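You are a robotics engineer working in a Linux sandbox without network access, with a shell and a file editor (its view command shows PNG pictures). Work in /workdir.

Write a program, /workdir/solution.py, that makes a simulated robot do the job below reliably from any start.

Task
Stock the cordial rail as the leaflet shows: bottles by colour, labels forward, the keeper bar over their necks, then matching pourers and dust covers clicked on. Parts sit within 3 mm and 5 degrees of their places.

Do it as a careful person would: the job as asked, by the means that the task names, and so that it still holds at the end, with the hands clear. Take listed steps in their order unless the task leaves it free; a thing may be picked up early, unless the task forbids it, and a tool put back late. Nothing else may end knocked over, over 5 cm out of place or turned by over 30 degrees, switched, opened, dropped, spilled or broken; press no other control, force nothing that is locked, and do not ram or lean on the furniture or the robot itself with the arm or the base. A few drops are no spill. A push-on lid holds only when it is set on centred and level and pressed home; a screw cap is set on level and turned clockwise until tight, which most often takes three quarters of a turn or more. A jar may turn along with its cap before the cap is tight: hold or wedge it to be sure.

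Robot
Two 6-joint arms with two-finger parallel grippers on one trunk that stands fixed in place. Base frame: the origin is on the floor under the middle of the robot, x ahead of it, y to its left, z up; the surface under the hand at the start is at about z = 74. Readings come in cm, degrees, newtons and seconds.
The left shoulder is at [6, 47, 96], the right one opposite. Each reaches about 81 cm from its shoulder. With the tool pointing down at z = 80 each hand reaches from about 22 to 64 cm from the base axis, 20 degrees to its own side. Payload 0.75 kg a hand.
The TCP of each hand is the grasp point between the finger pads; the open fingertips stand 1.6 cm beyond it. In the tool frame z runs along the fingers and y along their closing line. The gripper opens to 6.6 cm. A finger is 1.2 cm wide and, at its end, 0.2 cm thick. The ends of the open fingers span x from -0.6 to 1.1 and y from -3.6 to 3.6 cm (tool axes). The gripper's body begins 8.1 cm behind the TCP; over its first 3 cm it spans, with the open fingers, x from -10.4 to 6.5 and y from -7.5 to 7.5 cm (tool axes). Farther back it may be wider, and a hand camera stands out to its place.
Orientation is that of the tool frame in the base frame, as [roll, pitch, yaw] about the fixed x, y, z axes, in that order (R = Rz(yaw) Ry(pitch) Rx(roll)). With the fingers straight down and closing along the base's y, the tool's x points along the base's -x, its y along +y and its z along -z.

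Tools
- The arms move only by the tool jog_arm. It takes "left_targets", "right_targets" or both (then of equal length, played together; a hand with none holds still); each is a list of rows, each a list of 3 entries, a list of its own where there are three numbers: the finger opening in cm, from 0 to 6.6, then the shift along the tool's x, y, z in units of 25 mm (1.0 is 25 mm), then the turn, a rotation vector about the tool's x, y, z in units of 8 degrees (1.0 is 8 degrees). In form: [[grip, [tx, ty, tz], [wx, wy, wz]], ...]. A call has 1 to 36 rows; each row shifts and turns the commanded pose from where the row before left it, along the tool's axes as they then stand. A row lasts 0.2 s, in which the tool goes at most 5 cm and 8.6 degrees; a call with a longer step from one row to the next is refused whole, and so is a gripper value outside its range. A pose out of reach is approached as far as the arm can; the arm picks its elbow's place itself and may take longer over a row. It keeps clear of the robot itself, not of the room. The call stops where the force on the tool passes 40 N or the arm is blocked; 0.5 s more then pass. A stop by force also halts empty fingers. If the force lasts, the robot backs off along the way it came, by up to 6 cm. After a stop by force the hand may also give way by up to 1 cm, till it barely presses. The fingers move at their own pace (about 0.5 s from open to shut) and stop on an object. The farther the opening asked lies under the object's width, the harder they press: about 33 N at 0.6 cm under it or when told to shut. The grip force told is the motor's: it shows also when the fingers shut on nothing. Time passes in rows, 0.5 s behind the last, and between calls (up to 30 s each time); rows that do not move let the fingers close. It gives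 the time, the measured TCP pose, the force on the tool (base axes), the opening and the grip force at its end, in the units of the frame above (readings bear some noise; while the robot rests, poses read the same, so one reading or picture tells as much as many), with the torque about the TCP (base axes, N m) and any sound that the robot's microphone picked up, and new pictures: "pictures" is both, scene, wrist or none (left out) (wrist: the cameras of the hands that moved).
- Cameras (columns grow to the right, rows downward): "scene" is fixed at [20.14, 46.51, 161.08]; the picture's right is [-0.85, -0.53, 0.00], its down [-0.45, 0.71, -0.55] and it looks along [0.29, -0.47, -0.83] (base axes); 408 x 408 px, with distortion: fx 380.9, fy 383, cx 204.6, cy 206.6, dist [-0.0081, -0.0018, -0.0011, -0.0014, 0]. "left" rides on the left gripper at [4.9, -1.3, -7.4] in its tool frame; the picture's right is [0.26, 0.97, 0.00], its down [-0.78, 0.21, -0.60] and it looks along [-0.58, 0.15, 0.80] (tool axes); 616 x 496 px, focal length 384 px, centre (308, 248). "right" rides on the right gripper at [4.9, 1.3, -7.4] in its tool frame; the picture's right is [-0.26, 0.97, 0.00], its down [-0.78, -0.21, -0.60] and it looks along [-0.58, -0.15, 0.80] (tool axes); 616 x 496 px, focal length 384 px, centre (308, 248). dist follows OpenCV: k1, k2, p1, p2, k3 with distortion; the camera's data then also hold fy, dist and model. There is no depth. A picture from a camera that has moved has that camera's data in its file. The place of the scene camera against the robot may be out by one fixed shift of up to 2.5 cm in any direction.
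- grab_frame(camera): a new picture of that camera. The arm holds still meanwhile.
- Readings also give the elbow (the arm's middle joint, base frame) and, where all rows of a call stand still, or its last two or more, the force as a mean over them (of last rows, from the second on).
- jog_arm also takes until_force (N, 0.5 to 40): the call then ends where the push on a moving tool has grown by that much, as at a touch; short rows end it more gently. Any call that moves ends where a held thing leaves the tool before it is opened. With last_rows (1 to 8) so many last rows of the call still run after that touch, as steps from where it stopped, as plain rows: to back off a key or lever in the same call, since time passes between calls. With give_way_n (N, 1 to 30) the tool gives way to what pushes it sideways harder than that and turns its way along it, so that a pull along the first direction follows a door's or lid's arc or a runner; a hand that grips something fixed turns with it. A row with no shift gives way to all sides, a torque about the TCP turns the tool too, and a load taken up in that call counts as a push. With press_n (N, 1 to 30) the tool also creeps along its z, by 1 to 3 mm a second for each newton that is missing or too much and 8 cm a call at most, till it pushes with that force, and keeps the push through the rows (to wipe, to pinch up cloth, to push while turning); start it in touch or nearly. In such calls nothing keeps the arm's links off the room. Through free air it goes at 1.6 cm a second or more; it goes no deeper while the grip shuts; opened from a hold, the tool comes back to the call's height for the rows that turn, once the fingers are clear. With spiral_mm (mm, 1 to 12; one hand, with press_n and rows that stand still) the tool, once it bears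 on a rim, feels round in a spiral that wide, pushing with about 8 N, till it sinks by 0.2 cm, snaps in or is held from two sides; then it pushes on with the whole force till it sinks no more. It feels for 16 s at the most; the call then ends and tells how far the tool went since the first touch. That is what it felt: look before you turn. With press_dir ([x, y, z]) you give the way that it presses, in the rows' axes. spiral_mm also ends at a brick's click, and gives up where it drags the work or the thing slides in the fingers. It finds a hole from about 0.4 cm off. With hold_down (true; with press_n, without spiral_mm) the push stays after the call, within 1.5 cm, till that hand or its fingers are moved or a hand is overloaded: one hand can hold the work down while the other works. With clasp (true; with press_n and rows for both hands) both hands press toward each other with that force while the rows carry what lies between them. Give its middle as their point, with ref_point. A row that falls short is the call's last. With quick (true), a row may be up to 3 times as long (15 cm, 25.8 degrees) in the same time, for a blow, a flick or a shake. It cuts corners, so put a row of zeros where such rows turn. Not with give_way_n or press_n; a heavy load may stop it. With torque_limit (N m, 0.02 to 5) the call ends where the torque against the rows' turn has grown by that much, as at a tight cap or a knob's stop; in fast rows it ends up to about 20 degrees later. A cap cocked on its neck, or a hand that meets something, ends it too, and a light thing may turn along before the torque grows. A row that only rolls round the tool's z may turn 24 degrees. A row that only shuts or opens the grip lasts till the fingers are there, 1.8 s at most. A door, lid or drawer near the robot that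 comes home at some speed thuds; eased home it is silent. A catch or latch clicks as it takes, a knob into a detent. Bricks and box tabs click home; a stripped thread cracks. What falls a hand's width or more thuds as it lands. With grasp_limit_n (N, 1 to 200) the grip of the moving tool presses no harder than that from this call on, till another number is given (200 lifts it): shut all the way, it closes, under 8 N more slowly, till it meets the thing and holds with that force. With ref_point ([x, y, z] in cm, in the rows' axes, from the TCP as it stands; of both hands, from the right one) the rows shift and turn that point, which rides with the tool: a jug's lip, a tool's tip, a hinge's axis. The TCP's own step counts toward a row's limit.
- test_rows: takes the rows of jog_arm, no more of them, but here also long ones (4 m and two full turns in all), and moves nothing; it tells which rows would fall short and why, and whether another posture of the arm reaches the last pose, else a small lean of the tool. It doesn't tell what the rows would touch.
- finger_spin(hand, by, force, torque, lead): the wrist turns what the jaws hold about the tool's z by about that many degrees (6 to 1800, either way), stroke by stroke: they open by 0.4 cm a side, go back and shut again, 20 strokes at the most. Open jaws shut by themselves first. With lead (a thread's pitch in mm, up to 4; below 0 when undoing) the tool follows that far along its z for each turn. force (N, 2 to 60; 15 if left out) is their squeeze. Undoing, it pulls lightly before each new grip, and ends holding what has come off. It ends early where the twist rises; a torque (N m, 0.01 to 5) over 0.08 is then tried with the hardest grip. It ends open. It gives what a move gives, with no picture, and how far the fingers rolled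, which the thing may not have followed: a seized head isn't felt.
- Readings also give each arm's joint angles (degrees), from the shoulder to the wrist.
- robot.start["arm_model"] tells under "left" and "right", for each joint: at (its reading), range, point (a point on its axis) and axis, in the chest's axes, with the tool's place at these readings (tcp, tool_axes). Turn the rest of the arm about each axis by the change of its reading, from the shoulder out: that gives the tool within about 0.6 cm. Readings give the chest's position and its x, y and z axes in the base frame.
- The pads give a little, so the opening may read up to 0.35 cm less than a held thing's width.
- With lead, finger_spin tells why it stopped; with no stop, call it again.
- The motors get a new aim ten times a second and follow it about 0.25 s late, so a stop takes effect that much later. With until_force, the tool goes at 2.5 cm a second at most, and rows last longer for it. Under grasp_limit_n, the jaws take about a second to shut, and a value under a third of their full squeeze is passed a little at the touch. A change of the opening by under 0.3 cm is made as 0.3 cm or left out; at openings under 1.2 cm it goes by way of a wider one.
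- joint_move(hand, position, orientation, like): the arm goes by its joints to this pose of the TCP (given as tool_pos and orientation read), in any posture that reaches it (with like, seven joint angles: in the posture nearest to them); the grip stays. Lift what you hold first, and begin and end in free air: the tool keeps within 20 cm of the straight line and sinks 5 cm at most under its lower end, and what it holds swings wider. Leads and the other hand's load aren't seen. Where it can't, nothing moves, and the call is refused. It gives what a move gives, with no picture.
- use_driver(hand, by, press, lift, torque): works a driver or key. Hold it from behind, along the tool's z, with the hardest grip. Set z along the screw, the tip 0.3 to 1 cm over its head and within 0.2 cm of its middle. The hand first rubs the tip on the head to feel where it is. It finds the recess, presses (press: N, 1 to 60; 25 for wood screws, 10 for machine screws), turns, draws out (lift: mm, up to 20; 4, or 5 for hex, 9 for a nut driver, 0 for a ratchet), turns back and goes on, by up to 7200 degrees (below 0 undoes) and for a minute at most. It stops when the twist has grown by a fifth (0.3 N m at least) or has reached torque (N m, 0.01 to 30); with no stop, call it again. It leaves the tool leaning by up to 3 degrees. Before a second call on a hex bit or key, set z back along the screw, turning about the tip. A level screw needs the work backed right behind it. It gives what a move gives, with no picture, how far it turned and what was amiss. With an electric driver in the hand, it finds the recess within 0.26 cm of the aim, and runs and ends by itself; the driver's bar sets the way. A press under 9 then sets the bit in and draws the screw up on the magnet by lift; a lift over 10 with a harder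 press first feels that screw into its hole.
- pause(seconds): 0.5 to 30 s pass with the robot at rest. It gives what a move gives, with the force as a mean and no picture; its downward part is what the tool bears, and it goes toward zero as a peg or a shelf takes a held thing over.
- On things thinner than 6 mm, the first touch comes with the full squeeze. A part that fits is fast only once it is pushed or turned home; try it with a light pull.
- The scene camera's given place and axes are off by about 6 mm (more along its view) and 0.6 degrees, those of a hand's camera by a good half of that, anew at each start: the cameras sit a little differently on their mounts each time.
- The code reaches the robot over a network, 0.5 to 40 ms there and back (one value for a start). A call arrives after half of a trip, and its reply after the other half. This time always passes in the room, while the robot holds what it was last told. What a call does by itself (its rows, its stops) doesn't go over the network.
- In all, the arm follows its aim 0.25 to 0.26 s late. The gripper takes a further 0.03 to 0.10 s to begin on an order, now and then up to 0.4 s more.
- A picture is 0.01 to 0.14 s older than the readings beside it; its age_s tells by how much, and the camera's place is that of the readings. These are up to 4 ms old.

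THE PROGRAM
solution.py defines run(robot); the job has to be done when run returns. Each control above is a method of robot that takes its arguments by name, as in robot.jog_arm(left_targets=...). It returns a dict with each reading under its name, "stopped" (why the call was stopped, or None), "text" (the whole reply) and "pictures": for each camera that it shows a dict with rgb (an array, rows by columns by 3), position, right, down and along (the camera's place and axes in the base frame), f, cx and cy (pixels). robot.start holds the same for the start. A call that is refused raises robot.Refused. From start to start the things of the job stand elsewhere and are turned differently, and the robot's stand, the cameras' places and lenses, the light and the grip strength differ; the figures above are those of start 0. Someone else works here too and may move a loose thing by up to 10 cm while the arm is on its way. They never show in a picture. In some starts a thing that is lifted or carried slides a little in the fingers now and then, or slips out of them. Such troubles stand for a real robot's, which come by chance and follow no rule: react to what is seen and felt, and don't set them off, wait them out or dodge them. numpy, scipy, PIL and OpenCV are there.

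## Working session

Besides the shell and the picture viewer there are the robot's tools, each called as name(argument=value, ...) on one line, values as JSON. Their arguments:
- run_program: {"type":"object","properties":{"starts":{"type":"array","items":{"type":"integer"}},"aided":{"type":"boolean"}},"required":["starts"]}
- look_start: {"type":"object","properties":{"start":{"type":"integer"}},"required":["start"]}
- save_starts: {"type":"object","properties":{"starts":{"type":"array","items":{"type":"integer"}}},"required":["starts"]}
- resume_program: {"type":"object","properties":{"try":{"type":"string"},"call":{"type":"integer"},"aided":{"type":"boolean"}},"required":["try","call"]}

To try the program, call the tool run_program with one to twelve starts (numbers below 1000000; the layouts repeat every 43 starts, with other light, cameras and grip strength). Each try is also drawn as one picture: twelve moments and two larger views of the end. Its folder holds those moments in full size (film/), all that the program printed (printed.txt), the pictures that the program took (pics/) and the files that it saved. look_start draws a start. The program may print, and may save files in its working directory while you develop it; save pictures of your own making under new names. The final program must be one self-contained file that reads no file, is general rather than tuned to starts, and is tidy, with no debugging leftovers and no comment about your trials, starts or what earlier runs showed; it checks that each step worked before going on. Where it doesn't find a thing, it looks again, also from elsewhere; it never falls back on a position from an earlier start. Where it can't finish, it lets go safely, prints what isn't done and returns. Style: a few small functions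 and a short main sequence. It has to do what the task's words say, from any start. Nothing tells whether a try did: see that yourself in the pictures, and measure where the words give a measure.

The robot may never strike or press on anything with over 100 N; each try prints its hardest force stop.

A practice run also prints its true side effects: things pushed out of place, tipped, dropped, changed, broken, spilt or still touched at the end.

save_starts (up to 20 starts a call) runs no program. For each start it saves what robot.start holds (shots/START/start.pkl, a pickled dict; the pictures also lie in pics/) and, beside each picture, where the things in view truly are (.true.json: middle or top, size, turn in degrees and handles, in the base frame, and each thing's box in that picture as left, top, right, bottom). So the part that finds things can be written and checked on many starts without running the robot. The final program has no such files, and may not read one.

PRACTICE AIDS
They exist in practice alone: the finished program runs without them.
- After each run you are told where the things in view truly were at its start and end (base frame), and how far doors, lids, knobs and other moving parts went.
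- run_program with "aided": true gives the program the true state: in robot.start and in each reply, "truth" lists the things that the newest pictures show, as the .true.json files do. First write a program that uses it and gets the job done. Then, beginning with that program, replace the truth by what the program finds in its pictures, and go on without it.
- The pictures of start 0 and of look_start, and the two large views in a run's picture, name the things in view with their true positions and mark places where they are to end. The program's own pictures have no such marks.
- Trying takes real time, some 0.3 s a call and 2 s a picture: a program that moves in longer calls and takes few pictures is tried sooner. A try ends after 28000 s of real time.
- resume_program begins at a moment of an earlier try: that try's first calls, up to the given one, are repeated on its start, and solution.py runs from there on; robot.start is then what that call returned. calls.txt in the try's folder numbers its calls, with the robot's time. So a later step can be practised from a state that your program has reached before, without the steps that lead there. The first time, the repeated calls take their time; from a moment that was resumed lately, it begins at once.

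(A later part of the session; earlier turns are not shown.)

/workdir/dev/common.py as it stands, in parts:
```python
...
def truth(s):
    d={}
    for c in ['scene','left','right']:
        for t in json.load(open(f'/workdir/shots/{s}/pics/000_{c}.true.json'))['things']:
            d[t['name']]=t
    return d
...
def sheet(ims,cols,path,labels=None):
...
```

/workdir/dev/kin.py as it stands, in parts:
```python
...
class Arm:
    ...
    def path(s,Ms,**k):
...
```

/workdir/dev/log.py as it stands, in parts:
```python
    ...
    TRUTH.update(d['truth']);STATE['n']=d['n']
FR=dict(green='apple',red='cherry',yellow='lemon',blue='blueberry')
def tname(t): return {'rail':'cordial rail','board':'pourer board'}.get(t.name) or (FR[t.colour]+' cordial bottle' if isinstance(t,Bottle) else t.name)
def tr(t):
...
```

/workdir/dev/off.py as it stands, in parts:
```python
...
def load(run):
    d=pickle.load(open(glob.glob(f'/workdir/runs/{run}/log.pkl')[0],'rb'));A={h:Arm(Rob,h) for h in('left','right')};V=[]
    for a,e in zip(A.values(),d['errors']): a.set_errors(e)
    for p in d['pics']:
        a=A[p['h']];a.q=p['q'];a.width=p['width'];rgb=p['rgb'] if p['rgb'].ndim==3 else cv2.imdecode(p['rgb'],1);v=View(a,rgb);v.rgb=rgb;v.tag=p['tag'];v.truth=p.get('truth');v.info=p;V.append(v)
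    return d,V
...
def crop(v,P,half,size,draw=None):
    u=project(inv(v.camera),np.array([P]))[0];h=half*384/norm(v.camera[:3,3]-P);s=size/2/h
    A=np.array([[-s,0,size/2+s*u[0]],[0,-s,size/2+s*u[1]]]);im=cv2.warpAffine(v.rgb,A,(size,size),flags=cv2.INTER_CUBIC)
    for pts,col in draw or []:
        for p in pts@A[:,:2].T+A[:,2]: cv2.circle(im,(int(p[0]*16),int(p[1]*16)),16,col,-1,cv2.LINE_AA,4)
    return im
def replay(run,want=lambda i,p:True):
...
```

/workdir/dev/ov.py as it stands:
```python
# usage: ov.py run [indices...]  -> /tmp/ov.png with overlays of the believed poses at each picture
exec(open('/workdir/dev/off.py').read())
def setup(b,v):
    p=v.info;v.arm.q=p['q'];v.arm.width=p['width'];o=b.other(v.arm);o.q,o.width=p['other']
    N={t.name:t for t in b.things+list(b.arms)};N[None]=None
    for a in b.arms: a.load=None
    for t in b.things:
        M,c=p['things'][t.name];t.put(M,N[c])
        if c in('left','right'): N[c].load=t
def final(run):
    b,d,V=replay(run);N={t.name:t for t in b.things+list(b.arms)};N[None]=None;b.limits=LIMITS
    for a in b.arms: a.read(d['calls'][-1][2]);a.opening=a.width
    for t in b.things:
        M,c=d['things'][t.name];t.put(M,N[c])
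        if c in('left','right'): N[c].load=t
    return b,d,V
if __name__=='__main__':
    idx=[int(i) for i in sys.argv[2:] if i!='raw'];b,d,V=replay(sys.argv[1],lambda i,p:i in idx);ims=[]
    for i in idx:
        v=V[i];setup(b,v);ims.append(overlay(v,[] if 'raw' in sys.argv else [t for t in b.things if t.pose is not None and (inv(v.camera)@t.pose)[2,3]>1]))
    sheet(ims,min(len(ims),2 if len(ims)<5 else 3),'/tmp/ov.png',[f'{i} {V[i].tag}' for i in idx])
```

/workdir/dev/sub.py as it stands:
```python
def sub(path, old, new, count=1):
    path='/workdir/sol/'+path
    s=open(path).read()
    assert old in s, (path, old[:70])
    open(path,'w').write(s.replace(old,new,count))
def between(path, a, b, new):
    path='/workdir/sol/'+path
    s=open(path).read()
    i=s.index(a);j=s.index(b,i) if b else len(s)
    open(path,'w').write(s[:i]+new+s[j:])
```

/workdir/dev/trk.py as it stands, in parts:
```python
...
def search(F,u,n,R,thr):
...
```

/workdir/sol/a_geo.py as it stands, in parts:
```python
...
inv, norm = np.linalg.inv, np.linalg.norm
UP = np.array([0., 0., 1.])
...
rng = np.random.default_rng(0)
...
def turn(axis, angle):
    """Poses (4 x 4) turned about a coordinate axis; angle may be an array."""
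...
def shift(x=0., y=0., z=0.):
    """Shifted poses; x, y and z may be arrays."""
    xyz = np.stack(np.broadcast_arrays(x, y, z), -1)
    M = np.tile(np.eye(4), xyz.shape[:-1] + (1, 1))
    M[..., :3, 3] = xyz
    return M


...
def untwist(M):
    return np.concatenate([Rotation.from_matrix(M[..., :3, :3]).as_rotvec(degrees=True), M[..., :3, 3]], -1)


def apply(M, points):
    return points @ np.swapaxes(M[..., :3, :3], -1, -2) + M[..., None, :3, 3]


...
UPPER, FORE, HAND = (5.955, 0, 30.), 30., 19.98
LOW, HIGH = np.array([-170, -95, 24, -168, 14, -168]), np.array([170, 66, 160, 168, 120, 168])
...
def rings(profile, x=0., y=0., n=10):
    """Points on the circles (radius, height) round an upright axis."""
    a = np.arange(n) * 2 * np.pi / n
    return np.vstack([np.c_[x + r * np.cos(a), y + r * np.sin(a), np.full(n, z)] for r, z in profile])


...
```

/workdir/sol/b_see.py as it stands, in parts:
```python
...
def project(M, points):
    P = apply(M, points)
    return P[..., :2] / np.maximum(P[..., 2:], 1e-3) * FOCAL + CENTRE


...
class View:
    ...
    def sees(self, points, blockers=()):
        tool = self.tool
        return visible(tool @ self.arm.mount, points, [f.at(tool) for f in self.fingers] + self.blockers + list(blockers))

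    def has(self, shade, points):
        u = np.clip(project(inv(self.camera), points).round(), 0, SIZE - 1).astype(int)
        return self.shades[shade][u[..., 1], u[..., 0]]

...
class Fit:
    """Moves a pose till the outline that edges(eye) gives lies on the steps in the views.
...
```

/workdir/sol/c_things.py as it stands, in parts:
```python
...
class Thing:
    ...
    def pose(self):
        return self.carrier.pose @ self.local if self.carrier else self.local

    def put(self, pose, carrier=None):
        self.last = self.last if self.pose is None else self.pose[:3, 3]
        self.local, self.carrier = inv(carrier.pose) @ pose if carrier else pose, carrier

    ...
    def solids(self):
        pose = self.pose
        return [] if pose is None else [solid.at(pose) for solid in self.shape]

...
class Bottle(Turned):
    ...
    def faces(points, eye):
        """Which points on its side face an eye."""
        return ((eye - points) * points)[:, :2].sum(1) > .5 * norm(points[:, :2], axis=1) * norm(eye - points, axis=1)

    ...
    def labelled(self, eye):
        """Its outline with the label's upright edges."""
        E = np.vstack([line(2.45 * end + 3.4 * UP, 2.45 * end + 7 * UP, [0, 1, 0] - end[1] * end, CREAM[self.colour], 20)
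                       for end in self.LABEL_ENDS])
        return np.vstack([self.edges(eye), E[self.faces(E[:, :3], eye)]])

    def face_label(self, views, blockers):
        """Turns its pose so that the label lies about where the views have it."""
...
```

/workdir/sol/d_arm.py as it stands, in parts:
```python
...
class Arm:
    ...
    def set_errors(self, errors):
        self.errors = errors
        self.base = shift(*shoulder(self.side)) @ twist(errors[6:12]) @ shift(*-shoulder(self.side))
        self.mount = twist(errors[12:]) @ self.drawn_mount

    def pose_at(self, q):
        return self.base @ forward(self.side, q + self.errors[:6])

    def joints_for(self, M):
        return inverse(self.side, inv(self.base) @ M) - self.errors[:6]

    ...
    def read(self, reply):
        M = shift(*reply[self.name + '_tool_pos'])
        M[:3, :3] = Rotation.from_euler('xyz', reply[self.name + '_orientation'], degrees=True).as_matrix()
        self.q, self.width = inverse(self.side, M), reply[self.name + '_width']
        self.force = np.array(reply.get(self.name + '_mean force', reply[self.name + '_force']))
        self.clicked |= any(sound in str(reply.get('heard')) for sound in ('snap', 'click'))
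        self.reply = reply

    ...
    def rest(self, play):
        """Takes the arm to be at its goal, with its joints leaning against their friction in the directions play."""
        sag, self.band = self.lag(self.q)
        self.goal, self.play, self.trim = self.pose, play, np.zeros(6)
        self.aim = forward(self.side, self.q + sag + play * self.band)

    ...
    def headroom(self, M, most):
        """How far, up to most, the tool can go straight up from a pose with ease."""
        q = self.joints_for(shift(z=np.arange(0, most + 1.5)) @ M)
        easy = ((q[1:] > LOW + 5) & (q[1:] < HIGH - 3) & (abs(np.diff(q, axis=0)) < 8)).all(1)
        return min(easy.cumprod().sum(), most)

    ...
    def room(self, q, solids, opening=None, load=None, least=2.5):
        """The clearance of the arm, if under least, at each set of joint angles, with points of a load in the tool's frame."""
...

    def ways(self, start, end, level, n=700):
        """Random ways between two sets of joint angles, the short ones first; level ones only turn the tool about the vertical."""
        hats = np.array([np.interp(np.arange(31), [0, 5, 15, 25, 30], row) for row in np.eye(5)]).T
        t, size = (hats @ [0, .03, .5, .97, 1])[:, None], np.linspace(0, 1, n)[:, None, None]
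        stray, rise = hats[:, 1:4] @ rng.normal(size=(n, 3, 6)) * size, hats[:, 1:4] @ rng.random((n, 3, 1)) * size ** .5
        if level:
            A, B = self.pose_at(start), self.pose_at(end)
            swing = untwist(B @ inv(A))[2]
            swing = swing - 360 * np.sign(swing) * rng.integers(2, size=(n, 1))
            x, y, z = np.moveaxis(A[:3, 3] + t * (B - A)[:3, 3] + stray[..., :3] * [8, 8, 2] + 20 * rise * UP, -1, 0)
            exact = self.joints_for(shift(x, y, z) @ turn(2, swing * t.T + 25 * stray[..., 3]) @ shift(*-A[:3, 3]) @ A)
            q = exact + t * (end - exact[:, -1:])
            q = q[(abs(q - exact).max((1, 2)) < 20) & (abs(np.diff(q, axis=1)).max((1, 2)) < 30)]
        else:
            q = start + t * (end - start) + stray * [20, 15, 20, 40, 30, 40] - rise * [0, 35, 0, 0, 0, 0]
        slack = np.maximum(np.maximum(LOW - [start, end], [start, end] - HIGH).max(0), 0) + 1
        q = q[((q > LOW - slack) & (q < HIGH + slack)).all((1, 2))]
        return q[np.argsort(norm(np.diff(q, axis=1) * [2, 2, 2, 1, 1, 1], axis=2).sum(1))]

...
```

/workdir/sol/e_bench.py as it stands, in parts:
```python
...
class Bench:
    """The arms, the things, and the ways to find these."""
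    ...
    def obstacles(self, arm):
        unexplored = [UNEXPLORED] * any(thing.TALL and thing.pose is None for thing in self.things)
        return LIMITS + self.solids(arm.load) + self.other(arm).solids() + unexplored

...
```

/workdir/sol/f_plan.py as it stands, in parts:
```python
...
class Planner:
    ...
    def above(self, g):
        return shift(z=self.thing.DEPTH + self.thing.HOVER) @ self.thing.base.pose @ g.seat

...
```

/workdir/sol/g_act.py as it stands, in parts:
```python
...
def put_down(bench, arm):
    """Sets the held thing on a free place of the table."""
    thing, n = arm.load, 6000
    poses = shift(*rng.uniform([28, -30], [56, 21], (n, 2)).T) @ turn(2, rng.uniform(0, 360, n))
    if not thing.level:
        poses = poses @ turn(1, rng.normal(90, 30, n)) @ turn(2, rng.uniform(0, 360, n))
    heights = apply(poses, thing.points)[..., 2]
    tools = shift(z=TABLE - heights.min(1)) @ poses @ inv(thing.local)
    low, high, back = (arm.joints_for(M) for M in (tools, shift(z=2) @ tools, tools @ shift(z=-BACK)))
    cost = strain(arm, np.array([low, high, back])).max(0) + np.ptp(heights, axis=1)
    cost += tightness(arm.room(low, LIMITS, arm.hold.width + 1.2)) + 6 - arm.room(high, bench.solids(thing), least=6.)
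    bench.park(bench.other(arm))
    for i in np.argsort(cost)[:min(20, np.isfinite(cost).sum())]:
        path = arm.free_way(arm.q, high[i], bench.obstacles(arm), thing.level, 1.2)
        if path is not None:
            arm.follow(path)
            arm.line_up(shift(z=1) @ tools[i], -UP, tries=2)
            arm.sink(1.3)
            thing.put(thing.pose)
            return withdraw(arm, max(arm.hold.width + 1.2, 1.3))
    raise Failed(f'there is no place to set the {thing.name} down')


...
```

View /workdir/runs/037_start10/film.png

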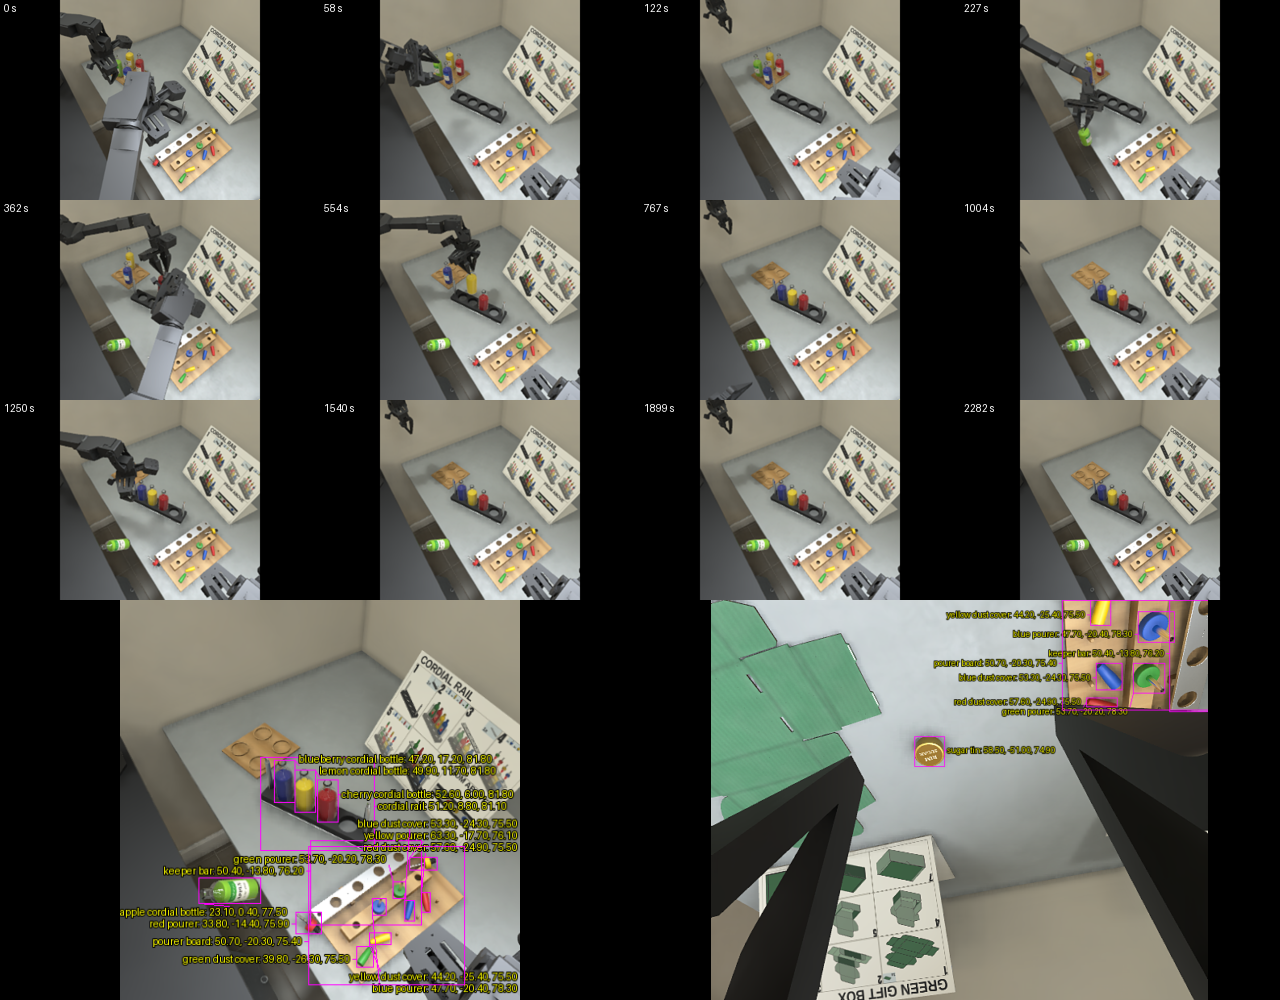

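```bash
cd /workdir; cat > dev/st.py <<'E'
exec(open('/workdir/dev/ov.py').read().split("if __name__")[0])
import time
def state(run,call):
    """bench as it was at the snapshot at or before this call, arms read at that call"""
    p=glob.glob(f'/workdir/runs/{run}')[0];d=pickle.load(open(p+'/log.pkl','rb'));b=Bench(Rob)
    n=max(k for k in(int(os.path.basename(f)[5:-4]) for f in glob.glob(p+'/snap_*.pkl')) if k<=call)
    s=pickle.load(open(f'{p}/snap_{n}.pkl','rb'));N={t.name:t for t in b.things+list(b.arms)};N[None]=None
    rep=next(c[2] for c in d['calls'][call-1::-1] if 'left_tool_pos' in c[2])
    for a,(e,o,pl,aim,l),m in zip(b.arms,s['arms'],s['more']): a.set_errors(e);a.read(rep);a.opening,a.load=o,N[l];a.rest(pl);a.hold=m[0]
    for k,(l,c) in s['things'].items(): N[k].local,N[k].carrier=l,N[c]
    for k,m in s['seats'].items(): N[k].seat=m
    b.N=N;b.truth=s['truth'];return b
E
cat > /tmp/b1.py <<'E'
exec(open('/workdir/dev/st.py').read())
for run,call in(('037_start13',86),('037_start13',124),('037_start10',88),('037_start2',86),('037_start2',243),('037_start3',92),('037_start5',86),('037_start5',205),('037_start1',154),('037_start1',277),('037_start3',537)):
    b=state(run,call);arm=next(a for a in b.arms if a.load);t=arm.load
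    extra=arm.headroom(above(arm,t.HOVER),9.5*t.TALL);q=arm.joints_for(above(arm,t.HOVER+extra));S=b.obstacles(arm)
    W=arm.ways(arm.q,q,True)
    print(run,call,t.name,'extra',extra,'from',arm.q.round(),'to',q.round(),'room',arm.room(np.array([arm.q,q]),S),'ways',len(W),'swing',untwist(arm.pose_at(q)@inv(arm.pose))[2].round(), 'best room',np.sort(arm.room(W.reshape(-1,6),S).reshape(-1,31).min(1))[-3:] if len(W) else '')
E
python3 /tmp/b1.py
```

```text
Traceback (most recent call last):
  File "/tmp/b1.py", line 3, in <module>
    b=state(run,call);arm=next(a for a in b.arms if a.load);t=arm.load
  File "<string>", line 9, in state
  File "/workdir/sol/d_arm.py", line 77, in rest
    sag, self.band = self.lag(self.q)
                     ~~~~~~~~^^^^^^^^
  File "/workdir/sol/d_arm.py", line 56, in lag
    load = self.load.WEIGHT * self.yielding(q, self.load.local[:3, 3]) if self.load else 0
                                               ~~~~~~~~~~~~~~~^^^^^^^
TypeError: 'NoneType' object is not subscriptable
```

```bash
cd /workdir; python3 - <<'E'
s=open('dev/st.py').read()
L=s.split('\n');i=next(k for k,l in enumerate(L) if l.startswith('    for a,(e,o'));L[i],L[i+1]=L[i+1],L[i]
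open('dev/st.py','w').write('\n'.join(L))
E
python3 /tmp/b1.py
```

```text
037_start13 86 green bottle extra 9.5 from [ 22.  15.  84. -25. 109. -45.] to [ 39.  44.  36.  15.  73. 148.] room [2.5  1.56] ways 0 swing 176.0 best room 
037_start13 124 red bottle extra 9.5 from [ 24.  34.  49. -23. 114. -58.] to [ 34.  43.  33.  15.  89. 134.] room [2.5 2.5] ways 0 swing 176.0 best room 
037_start10 88 green bottle extra 9.5 from [ 24.  22.  76. -31. 106. -57.] to [ 39.  46.  33.  18.  64. 152.] room [2.5  1.56] ways 0 swing -167.0 best room 
037_start2 86 blue bottle extra 9.5 from [ 15.  26.  65.  17. 112.  44.] to [  38.   44.   33.  -16.   78. -146.] room [2.5  1.56] ways 0 swing 151.0 best room 
037_start2 243 red bottle extra 2 from [ 19.  42.  34.  11. 114.  54.] to [  48.   51.   30.  -11.   90. -132.] room [2.5  1.29] ways 4 swing 150.0 best room [1.29 1.29 1.29]
037_start3 92 green bottle extra 9 from [ 30.  24.  74. -29. 113. -51.] to [ 42.  49.  30.  22.  61. 150.] room [2.5  1.48] ways 0 swing -172.0 best room 
037_start5 86 green bottle extra 9.5 from [ 22.  17.  82. -27. 110. -42.] to [ 42.  47.  31.  15.  66. 152.] room [2.5  1.56] ways 0 swing 173.0 best room 
037_start5 205 yellow bottle extra 9.5 from [ 16.  28.  59. -20. 108. -50.] to [ 33.  42.  36.  11.  82. 146.] room [2.5 2.5] ways 0 swing 174.0 best room 
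037_start1 154 red bottle extra 9.5 from [ 24.  32.  55. -29. 102. -74.] to [ 30.  42.  39.  19.  72. 149.] room [2.5 2.5] ways 0 swing -145.0 best room 
037_start1 277 yellow bottle extra 9.5 from [ 10.  30.  56. -18.  96. -87.] to [ 27.  38.  42.  14.  83. 147.] room [2.5 2.5] ways 1 swing -145.0 best room [-0.16]
037_start3 537 keeper bar extra 0.0 from [ 57.  31. 112. -79.  33. -59.] to [ 40.  59.  33.  33.  64. 118.] room [2.41 1.09] ways 0 swing 93.0 best room 
```

```bash
cd /workdir; cat > /tmp/b2.py <<'E'
exec(open('/workdir/dev/st.py').read())
def ways(self, start, end, level, n=700, wrist=HAND, sz=(8,8,2), up=20):
    hats = np.array([np.interp(np.arange(31), [0, 5, 15, 25, 30], row) for row in np.eye(5)]).T
    t, size = (hats @ [0, .03, .5, .97, 1])[:, None], np.linspace(0, 1, n)[:, None, None]
    stray, rise = hats[:, 1:4] @ rng.normal(size=(n, 3, 6)) * size, hats[:, 1:4] @ rng.random((n, 3, 1)) * size ** .5
    A, B = self.pose_at(start), self.pose_at(end)
    a,b_=[(M@shift(z=-wrist))[:3,3] for M in(A,B)]
    swing = untwist(B @ inv(A))[2]
    swing = swing - 360 * np.sign(swing) * rng.integers(2, size=(n, 1))
    x, y, z = np.moveaxis(a + t * (b_-a) + stray[..., :3] * sz + up * rise * UP, -1, 0)
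    exact = self.joints_for(shift(x, y, z) @ turn(2, swing * t.T + 25 * stray[..., 3]) @ shift(*-a) @ A)
    q = exact + t * (end - exact[:, -1:])
    q = q[(abs(q - exact).max((1, 2)) < 20) & (abs(np.diff(q, axis=1)).max((1, 2)) < 30)]
    slack = np.maximum(np.maximum(LOW - [start, end], [start, end] - HIGH).max(0), 0) + 1
    return q[((q > LOW - slack) & (q < HIGH + slack)).all((1, 2))]
for run,call in(('037_start13',86),('037_start13',124),('037_start10',88),('037_start2',86),('037_start2',243),('037_start3',92),('037_start5',86),('037_start5',205),('037_start1',154),('037_start1',277),('037_start3',537)):
    b=state(run,call);arm=next(a for a in b.arms if a.load);t=arm.load
    extra=arm.headroom(above(arm,t.HOVER),9.5*t.TALL);q=arm.joints_for(above(arm,t.HOVER+extra));S=b.obstacles(arm);out=[]
    for kw in(dict(wrist=0),dict(),dict(up=10,sz=(6,6,4)),dict(up=5,sz=(5,5,5)),dict(up=0,sz=(5,5,6))):
        W=ways(arm,arm.q,q,True,**kw);r=arm.room(W.reshape(-1,6),S).reshape(-1,31).min(1) if len(W) else np.zeros(0)
        out.append((len(W),int((r>1).sum())))
    print(run,call,out)
E
python3 /tmp/b2.py
```

```text
037_start13 86 [(0, 0), (7, 7), (28, 28), (79, 70), (169, 135)]
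037_start13 124 [(0, 0), (0, 0), (2, 2), (8, 1), (31, 4)]
037_start10 88 [(0, 0), (0, 0), (3, 3), (9, 8), (44, 38)]
037_start2 86 [(0, 0), (12, 6), (36, 13), (84, 25), (178, 11)]
037_start2 243 [(2, 2), (21, 1), (58, 10), (90, 12), (146, 15)]
037_start3 92 [(0, 0), (0, 0), (0, 0), (2, 2), (13, 9)]
037_start5 86 [(1, 0), (1, 0), (5, 2), (43, 21), (124, 29)]
037_start5 205 [(0, 0), (19, 19), (66, 65), (139, 125), (192, 137)]
037_start1 154 [(0, 0), (0, 0), (0, 0), (5, 1), (20, 6)]
037_start1 277 [(0, 0), (33, 30), (74, 62), (157, 110), (194, 56)]
037_start3 537 [(0, 0), (159, 55), (220, 26), (231, 12), (268, 1)]
```

```bash
cd /workdir; python3 - <<'E'
exec(open('/workdir/dev/sub.py').read())
between('d_arm.py',"            A, B = self.pose_at(start), self.pose_at(end)\n","            q = exact + t",'''            A, B = self.pose_at(np.array([start, end]))
            a, b = A[:3, 3] - HAND * A[:3, 2], B[:3, 3] - HAND * B[:3, 2]
            swing = untwist(B @ inv(A))[2]
            swing = swing - 360 * np.sign(swing) * rng.integers(2, size=(n, 1))
            wrists = a + t * (b - a) + stray[..., :3] * [6, 6, 3] + rise * rng.uniform(-12, 22, (n, 1, 1)) * UP
            exact = self.joints_for(shift(*np.moveaxis(wrists, -1, 0)) @ turn(2, swing * t.T + 25 * stray[..., 3]) @ shift(*-a) @ A)
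''')
sub('d_arm.py',"def ways(self, start, end, level, n=700):","def ways(self, start, end, level, n=900):")
sub('g_act.py',"rng.uniform([28, -30], [56, 21], (n, 2))","rng.uniform([36, -36], [58, 21], (n, 2))")
E
for r in runs/037_*; do awk -v r=${r##*_} '/DONE insert.*bottle/{ins=$0} /LABEL/{lab=$0} / fit .*bottle/{fit=$0} /FAIL check_seat.*bottle/{print r, ins; print "    ", fit; print "    ", lab}' $r/out.txt; done | sed 's/  */ /g; s/\[ /[/g; s/ \]/]/g; s/DONE insert//; s/ bottle//' | cut -c1-150
```

```text
start10 [197]  red [52.48 5.98 81.69] yaw 115.8 tilt 0.6 truth ([52.7, 6.0, 81.8], 119.0, 0) t 642
 [207] fit red 237 0.94 turn [0.41 -0.17 0.] move [0.04 0.1 0.] pic 52
 [210] LABEL red extra 1 err 0.2
start13 [197]  red [52.62 8.29 81.56] yaw 95.4 tilt 0.7 truth ([52.3, 8.9, 81.9], 94.0, 2) t 585
 [208] fit red 100 0.68 turn [0.67 0.59 0.] move [-0.2 0.26 0.18] pic 45
 [210] LABEL red extra 1 err -1.3
start13 [283]  yellow [51.96 14.59 81.85] yaw 95.9 tilt 0.7 truth ([51.6, 15.4, 81.9], 102.0, 2) t 707
 [294] fit yellow 114 0.78 turn [0.53 0.04 0.] move [-0.01 0.07 -0.06] pic 57
 [297] LABEL yellow extra 1 err -0.9
start2 [281]  red [49.45 4.91 81.62] yaw 38.1 tilt 0.6 truth ([49.5, 5.1, 81.8], 36.0, 1) t 766
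 [292] fit red 113 0.77 turn [0.27 0.31 0.] move [0.18 0.27 0.23] pic 61
 [297] LABEL red extra 2 err 0.8
start2 [367]  red [49.34 4.98 81.44] yaw 38.4 tilt 0.1 truth ([49.5, 5.1, 81.8], 47.0, 1) t 919
 [378] fit red 94 0.66 turn [-0.12 -0.16 -0.] move [0. 0.05 0.22] pic 74
 [383] LABEL red extra 2 err -0.7
start24 [270]  yellow [44.09 16.36 81.64] yaw -178.0 tilt 0.1 truth ([44.2, 16.3, 81.8], 178.0, 0) t 710
 [281] fit yellow 133 0.88 turn [0.12 -0.32 0.] move [0.13 0.12 0.05] pic 56
 [281] LABEL yellow extra 0 err -0.2
start24 [349]  yellow [44.27 16.42 81.63] yaw -178.1 tilt 0.6 truth ([44.2, 16.2, 81.9], -180.0, 2) t 825
 [360] fit yellow 103 0.68 turn [-0.2 -0.56 -0.] move [0.09 0. 0.07] pic 67
 [360] LABEL yellow extra 0 err 0.4
start3 [399]  blue [51.74 13.92 81.69] yaw 92.0 tilt 0.8 truth ([51.8, 14.1, 81.8], 90.0, 1) t 873
 [410] fit blue 80 0.54 turn [-0.13 0.33 -0.] move [-0.23 0.29 0.14] pic 72
 [410] LABEL blue extra 0 err 51.1
start4 [193]  yellow [47.88 10.13 81.6] yaw -117.3 tilt 0.1 truth ([48.1, 10.0, 81.8], -114.0, 1) t 549
 [204] fit yellow 127 0.72 turn [0.59 0.02 -0.] move [0.01 -0.16 0.24] pic 47
 [204] LABEL yellow extra 0 err 0.8
start4 [261]  yellow [47.8 10.04 81.56] yaw -117.5 tilt 0.3 truth ([48.0, 10.0, 81.8], -115.0, 1) t 667
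 [273] fit yellow 115 0.66 turn [0.27 0.12 0.] move [-0.01 0.02 0.31] pic 55
 [273] LABEL yellow extra 0 err 1.0
start6 [127]  green [61.29 16.1 81.78] yaw 171.1 tilt 0.6 truth ([61.1, 16.0, 81.8], 165.0, 1) t 478
 [139] fit green 100 0.72 turn [-0.31 0.76 -0.01] move [-0.11 -0.07 0.09] pic 37
 [139] LABEL green extra 0 err -1.2
start8 [135]  blue [56.21 5.41 81.74] yaw -45.7 tilt 0.9 truth ([56.2, 4.7, 81.8], -44.0, 0) t 477
 [146] fit blue 84 0.52 turn [0.64 -0.45 0.01] move [0.03 0.09 0.04] pic 39
 [146] LABEL blue extra 0 err -0.0
start8 [376]  red [47.54 14.31 81.73] yaw -45.8 tilt 0.6 truth ([47.7, 13.7, 81.8], -49.0, 1) t 844
 [387] fit red 120 0.69 turn [0.62 -0.62 0.01] move [-0.06 0.19 0.03] pic 73
 [387] LABEL red extra 0 err -1.9
start9 [275]  red [45.41 2.68 81.71] yaw 34.6 tilt 0.4 truth ([45.4, 2.3, 81.8], 34.0, 0) t 703
 [286] fit red 82 0.65 turn [0.05 0.07 0.] move [-0. 0. 0.06] pic 58
 [294] LABEL red extra 3 err -17.8
```

```bash
cd /workdir; cat > dev/yaw.py <<'E'
import sys,glob,re
w=lambda a:(a+180)%360-180
rows=[]
for r in sorted(glob.glob(f'/workdir/runs/{sys.argv[1]}_start*')):
    L=open(r+'/out.txt').read().splitlines();dy=0;cur=None
    for l in L:
        m=re.search(r'^\[\d+\]    rail .*yaw (\S+) tilt.*\], (\S+), ',l)
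        if m: dy=w(2*(float(m[1])-float(m[2])))/2
        m=re.search(r'\[(\d+)\] DONE (\w+) (\w+) bottle .*yaw (\S+) tilt.*truth \(\[.*\], (\S+), ',l)
        if m:
            if m[2]=='locate': cur=[r.split('_')[-1],m[3],m[1]];rows.append(cur)
            if cur is not None: cur.append(f'{m[2][:3]} {w(float(m[4])-float(m[5])-dy):.1f}')
        if 'ROUTE' in l and 'bottle' in l and cur: cur.append('T'+l.split('tilt ')[1].split()[0])
for r in rows:
    if len(r)>5: print(*r)
E
python3 dev/yaw.py 037 | cut -c1-150
```

```text
start1 red 131 loc -0.6 T32 pic -0.7 rec -0.7 T33 put -1.0
start1 red 174 loc -0.8 T31 pic 0.4 car -0.3 aim -0.1 ins 0.8 rel 0.8 che -0.8
start1 yellow 255 loc -1.0 T21 pic -0.8 rec -0.8 T21 rec -0.8 T21 car 0.0 aim 0.0 ins -1.4 rel -0.4 che -0.7
start1 blue 336 loc 0.4 T12 pic 0.7 car 0.8 aim 1.0 ins 0.4 rel 0.4 che -0.2
start10 green 70 loc -0.2 T40 pic -0.1 rec -0.1 T39 put -12.8
start10 red 137 loc -0.3 T33 pic -0.2 car -2.8 aim -3.0 ins -3.0 rel -3.0
start10 red 214 loc 0.1 T27 pic -1.0 car -1.0 aim 1.0 ins 2.1 rel 2.1 che -0.4
start10 yellow 284 loc -0.1 T14 pic 0.6 car 0.6 aim 0.7 ins 0.9 rel 0.9 che -0.6
start10 blue 363 loc -0.5 T5 pic -0.5 car -0.7 aim -0.1 ins -0.9 rel -0.9 che 0.0
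start13 green 68 loc 0.1 T34 pic 1.0 rec 1.0 T34 rec 1.0 T34 rec 1.0 put 1.2
start13 red 106 loc -0.2 T25 pic -1.0 rec -1.0 T25 put -1.2
start13 red 145 loc 1.2 T23 pic 1.0 car 1.1 aim 0.9 ins 1.8 rel 1.8
start13 yellow 215 loc -1.5 T14 pic -1.6 car -5.3 aim -5.0 ins -5.7 rel -5.7
start13 yellow 301 loc -0.8 T16 pic -1.0 car -1.0 aim -1.0 ins -0.5 rel -1.5 che -1.3
start13 blue 373 loc 2.5 T9 pic 2.8 car 0.2 aim -0.6 ins -0.8 rel -0.8 che -0.8
start13 green 443 loc -1.0 T33 pic 1.5 car 1.0 aim 0.9 ins 0.8 rel 1.8 che 1.6
start13 red 586 loc 0.3 T24 pic -1.6 car -1.0 aim -1.7 ins -3.1 rel -2.1 che -2.1
start2 blue 68 loc -1.2 T29 pic -0.3 rec -0.3 T28 car -0.3 aim -1.1 ins -0.4 rel -0.4 che -1.0
start2 yellow 146 loc 0.4 T19 pic -0.8 car 0.1 aim 0.2 ins 0.9 rel 0.9 che 0.5
start2 red 224 loc 0.4 T15 pic 0.0 rec 0.0 T14 car 1.0 aim 0.8 ins 2.8 rel 3.8
start2 red 309 loc -7.2 T24 pic -7.5 car -7.0 aim -7.9 ins -7.9 rel -7.9
start2 green 388 loc 0.1 T21 pic 0.2 car 0.8 aim 0.8 ins 0.8 rel 0.8 che 0.5
start2 red 469 loc -0.7 T24 pic -0.3 car -0.2 aim -0.2 ins -0.2 rel 0.8 che -0.8
start24 green 70 loc 0.0 T19 pic -0.7 car -0.8 aim -1.0 ins -2.3 rel -2.3 che 0.9
start24 red 148 loc 0.3 T10 pic 0.6 car 0.2 aim 1.0 ins 0.8 rel 0.8 che 1.6
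start24 yellow 218 loc -0.3 T5 pic 3.5 car 3.9 aim 4.0 ins 3.7 rel 3.7
start24 yellow 292 loc -0.7 T6 pic -0.2 car -0.4 aim -0.2 ins 1.6 rel 2.6
start24 yellow 364 loc 0.2 T6 pic 1.2 car 0.6 aim 1.0 ins 1.9 rel 1.9 che 0.1
start24 blue 434 loc -1.4 T2 pic -1.2 car -1.0 aim -1.1 ins -1.1 rel -1.1 che 0.1
start3 green 72 loc -0.2 T43 pic -0.5 rec -0.5 T43 put 0.2
start3 green 111 loc -0.7 T34 pic -0.8 car -1.2 aim -1.0 ins -0.8 rel -0.8 che -1.1
start3 red 193 loc 0.2 T34 pic -0.9 car -0.9 aim 0.0 ins -0.9 rel -0.9 che -0.6
start3 yellow 268 loc -0.5 T24 pic -0.2 car -0.3 aim -0.9 ins -0.9 rel -0.9 che -0.6
start3 blue 343 loc 1.3 T13 pic 0.9 car 1.3 aim 1.1 ins 2.2 rel 2.2
start3 blue 421 loc 0.6 T17 pic 0.2 car -0.1 aim -0.2 ins 0.2 rel 0.2 che -0.2
start4 blue 67 loc -1.7 T15 pic -0.9 car -1.3 aim -1.0 ins 0.0 rel 0.0 che 0.4
start4 yellow 137 loc 1.1 T12 pic 0.8 car -0.3 aim 0.1 ins -2.9 rel -2.9
start4 yellow 208 loc 1.1 T14 pic -0.8 car -0.3 aim -0.1 ins -2.1 rel -2.1
start4 yellow 277 loc 0.8 T14 pic 1.2 car 0.8 aim 0.9 ins -0.2 rel -0.2 che 1.2
start4 red 357 loc 0.6 T10 pic 0.7 car 0.2 aim 0.0 ins -0.1 rel -0.1 che 1.4
start4 green 433 loc -0.7 T9 pic -1.1 car -0.6 aim -0.9 ins -1.0 rel -1.0 che 0.9
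start5 green 68 loc 0.9 T39 pic 1.0 rec 1.0 T38 rec 1.0 T38 put 1.2
start5 red 113 loc -0.5 T24 pic 0.7 car 0.1 aim 0.9 ins 1.1 rel 1.1 che 0.9
start5 yellow 187 loc -0.1 T24 pic 0.8 rec 0.8 T24 car 0.0 aim 0.8 ins 1.0 rel 2.0 che 0.3
start5 blue 265 loc -1.9 T18 pic -1.6 car -2.1 rec -2.1 T18 car -2.2 rec -2.2 T18 car -2.0 aim -2.0 ins -2.1 rel -2.1 che -0.4
start5 green 372 loc -0.6 T39 pic -0.6 car -0.4 aim 3.9 ins 4.8 rel 3.8 che 1.2
start6 green 68 loc 1.5 T29 pic 1.4 car 1.8 aim 6.1 ins 6.0 rel 7.0
start6 green 143 loc 0.2 T29 pic -0.6 car -0.1 aim 0.2 ins 0.2 rel 0.2 che -0.1
start6 red 218 loc 0.1 T17 pic 0.1 car 0.0 aim 0.0 ins 0.8 rel 0.8 che 0.5
start6 yellow 292 loc 0.1 T8 pic -0.9 car -0.9 aim -0.2 ins -0.4 rel -0.4 che 1.1
start6 blue 364 loc -1.7 T4 pic -1.5 car -2.0 aim -2.2 ins -2.2 rel -2.2 che -0.6
start7 green 70 loc -1.0 T26 pic -0.9 car -1.1 aim -1.1 ins -0.2 rel -0.2 che 0.6
start7 red 147 loc 0.7 T19 pic 1.0 car -3.1 aim -3.1 ins -3.2 rel -3.2 che -0.4
start7 yellow 224 loc 0.1 T11 pic 0.2 car 0.0 aim -0.1 ins 0.0 rel 0.0 che -0.8
start7 blue 293 loc 0.9 T7 pic 1.3 car 0.9 aim 1.0 ins -0.1 rel -0.1 che 0.6
start8 blue 68 loc -1.7 T34 pic -1.7 car -1.6 aim -2.0 ins -2.7 rel -2.7
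start8 blue 150 loc -1.3 T33 pic -2.3 car -2.8 aim -2.3 ins -3.0 rel -3.0 che 0.0
start8 yellow 241 loc 0.1 T20 pic -0.2 car 0.2 aim 0.1 ins -0.8 rel -0.8 che 0.9
start8 red 321 loc 0.5 T8 pic 1.5 car 1.3 aim 1.9 ins 2.2 rel 2.2
start8 red 391 loc -1.2 T9 pic 1.8 car 2.1 aim 2.1 ins 2.2 rel 2.2 che 0.2
start8 green 478 loc 0.2 T2 pic 0.1 car 0.2 aim 0.0 ins 0.3 rel 0.3 che -0.4
start9 blue 70 loc 0.0 T26 pic 0.7 car 0.8 aim 0.7 ins 0.3 rel 1.3 che -0.8
start9 yellow 148 loc -1.7 T23 pic -1.3 car -1.2 aim -1.4 ins -0.6 rel -0.6 che 0.1
start9 red 223 loc -0.2 T21 pic -0.2 car -0.2 aim -0.1 ins -0.1 rel -0.1
start9 red 306 loc -2.3 T22 pic -2.0 car -2.1 aim -2.1 ins -1.3 rel -1.3 che -0.9
start9 green 386 loc -0.1 T19 pic -0.1 car -0.2 aim -0.1 ins -0.2 rel -0.2 che 0.1
```

```bash
cd /workdir; cat > dev/fin.py <<'E'
import sys,glob,re,pickle,numpy as np
w=lambda a:(a+180)%360-180
for r in sorted(glob.glob(f'/workdir/runs/{sys.argv[1]}_start*')):
    L=open(r+'/out.txt').read();out=[]
    rail=re.findall(r'END rail .*truth \(\[(.*)\], (\S+), ',L)[0];ry=float(rail[1]);rc=np.array(eval(rail[0]))
    for c,x in dict(green=-9.3,red=-3.1,yellow=3.1,blue=9.3).items():
        a=re.findall(rf'DONE check_seat {c} bottle .*truth \(\[.*\], (\S+), .*miss \[(.*)\]',L);e=re.findall(rf'END {c} bottle .*truth \(\[(.*)\], (\S+), ',L)
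        if a: out.append(f'{c[0]} meas {float(a[-1][1].split()[2]):4.1f} true {w(float(a[-1][0])-ry):2.0f} end {w(float(e[0][1])-ry):2.0f}')
    print(r.split('_')[-1],' | '.join(out))
E
python3 dev/fin.py 037; grep -h "LABEL" -B3 runs/037_start3/out.txt | grep -B3 "err 51"| cut -c1-150;  grep -h "LABEL" -B3 runs/037_start9/out.txt | grep -B3 "err -17"| cut -c1-150; grep -h "LABEL" -B3 runs/037_start2/out.txt | grep -B3 "err -7"| cut -c1-150
```

```text
start1 r meas -1.8 true -1 end -1 | y meas -0.7 true  0 end  0 | b meas -1.2 true -1 end -1
start10 r meas -2.4 true -2 end -2 | y meas -1.6 true -1 end -1 | b meas  1.0 true  1 end  1
start13 g meas -0.4 true -2 end -1 | r meas -0.1 true  2 end  3 | y meas -0.3 true  1 end  0 | b meas  0.2 true  1 end  1
start2 g meas -0.5 true -1 end -1 | r meas -1.7 true -1 end -1 | y meas -0.4 true -1 end -1 | b meas -0.9 true  0 end  0
start24 g meas  2.9 true  2 end  3 | r meas  0.7 true -1 end  0 | y meas -1.9 true -2 end -1 | b meas  1.1 true  1 end  0
start3 g meas -0.1 true  1 end  1 | r meas  0.4 true  1 end  1 | y meas  0.4 true  1 end  1 | b meas -0.2 true  0 end  1
start4 g meas  1.9 true  1 end  1 | r meas  1.3 true  0 end  1 | y meas  1.1 true  0 end  0 | b meas  0.3 true  0 end  0
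start5 g meas -2.8 true -4 end -4 | r meas -0.0 true -1 end -1 | y meas -1.7 true -2 end -1 | b meas  1.7 true  2 end  2
start6 g meas -0.1 true  0 end  0 | r meas -0.5 true -1 end  0 | y meas  1.1 true  0 end  0 | b meas  1.4 true  2 end  2
start7 g meas  0.6 true  0 end  0 | r meas  2.5 true  3 end  3 | y meas -0.8 true  0 end  0 | b meas  0.5 true  0 end  0
start8 g meas -0.4 true  0 end -1 | r meas -1.9 true -2 end -2 | y meas  1.9 true  1 end  1 | b meas  3.0 true  3 end  3
start9 g meas  0.2 true  0 end  0 | r meas  0.2 true  1 end  1 | y meas  0.1 true  0 end  0 | b meas -2.8 true -2 end -2
[410]   anchor NONE cam [33.92 10.45 87.74]
[410]   anchor 77 0.59 [-0.6  -0.02  0.06 -0.21  0.01 -0.05] cam [51.   33.68 89.04]
[410]   fit blue bottle 80 0.54 turn [-0.13  0.33 -0.  ] move [-0.23  0.29  0.14] pic 72
[410] LABEL blue bottle extra 0 err 51.1
[286]   anchor 163 0.67 [-0.06  0.26 -0.08 -0.12  0.09  0.13] cam [29.58 -0.51 94.19]
[286]   anchor 106 0.5 [ 0.09 -0.34  0.23 -0.01  0.06  0.05] cam [38.2  17.2  91.33]
[286]   fit red bottle 82 0.65 turn [0.05 0.07 0.  ] move [-0.    0.    0.06] pic 58
[294] LABEL red bottle extra 3 err -17.8
[297] SNAP recover
[302]   fit red bottle 74 0.71 turn [-0.04 -0.09 -0.  ] move [ 0.01 -0.    0.  ] pic 65
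[302]   fit red bottle 74 0.71 turn [-0.01 -0.04 -0.  ] move [ 0. -0.  0.] pic 65
[309] LABEL red bottle extra 3 err -7.2
```

```bash
cd /workdir; cat > /tmp/y4.py <<'E'
exec(open('/workdir/dev/ov.py').read().split("if __name__")[0])
FR=dict(green='apple',red='cherry',yellow='lemon',blue='blueberry')
ims=[];lab=[]
for run,idx,col in(('037_start3',[71,72],'blue'),('037_start9',range(57,62),'red'),('037_start2',range(64,69),'red')):
    b,d,V=replay(run,lambda i,p:i in idx)
    for i in idx:
        v=V[i];setup(b,v);t=next(x for x in b.bottles if x.colour==col);bl=b.solids(t)
        tr=v.truth[FR[col]+' cordial bottle'];true=shift(*t.pose[:3,3])@turn(2,tr['yaw']);t.put(true);t.face_label([v],bl);c=untwist(inv(true)@t.pose)[2]
        f=Fit([v],t.labelled,true,[.3,.3,8,.3,.3,.2],7,bl)
        ring=rings([(2.45,z) for z in(3.7,5.2,6.7)],n=90);P=apply(true,ring);seen=v.sees(P,bl)&t.faces(ring,(inv(true)@v.camera)[:3,3]);cr=v.has('cream',P)>0
        M=inv(v.camera)@f.pose;E=t.labelled(inv(M)[:3,3]);E=E[v.sees(apply(f.pose,E[:,:3]),bl)];u=project(inv(v.camera),P)
        ims.append(crop(v,true[:3,3]+7*UP,8,380,[(project(M,E[:,:3]),(255,0,255)),(u[seen&cr],(0,255,255)),(u[seen&~cr],(0,0,0))]));lab.append(f'{i} c{c:.0f} f{untwist(inv(true)@f.pose)[2]:.1f} w{f.doubt[2]**-2:.1f} s{f.share:.2f}')
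sheet(ims,4,'/tmp/ov.png',lab)
E
python3 /tmp/y4.py
```

```text
(no output)
```

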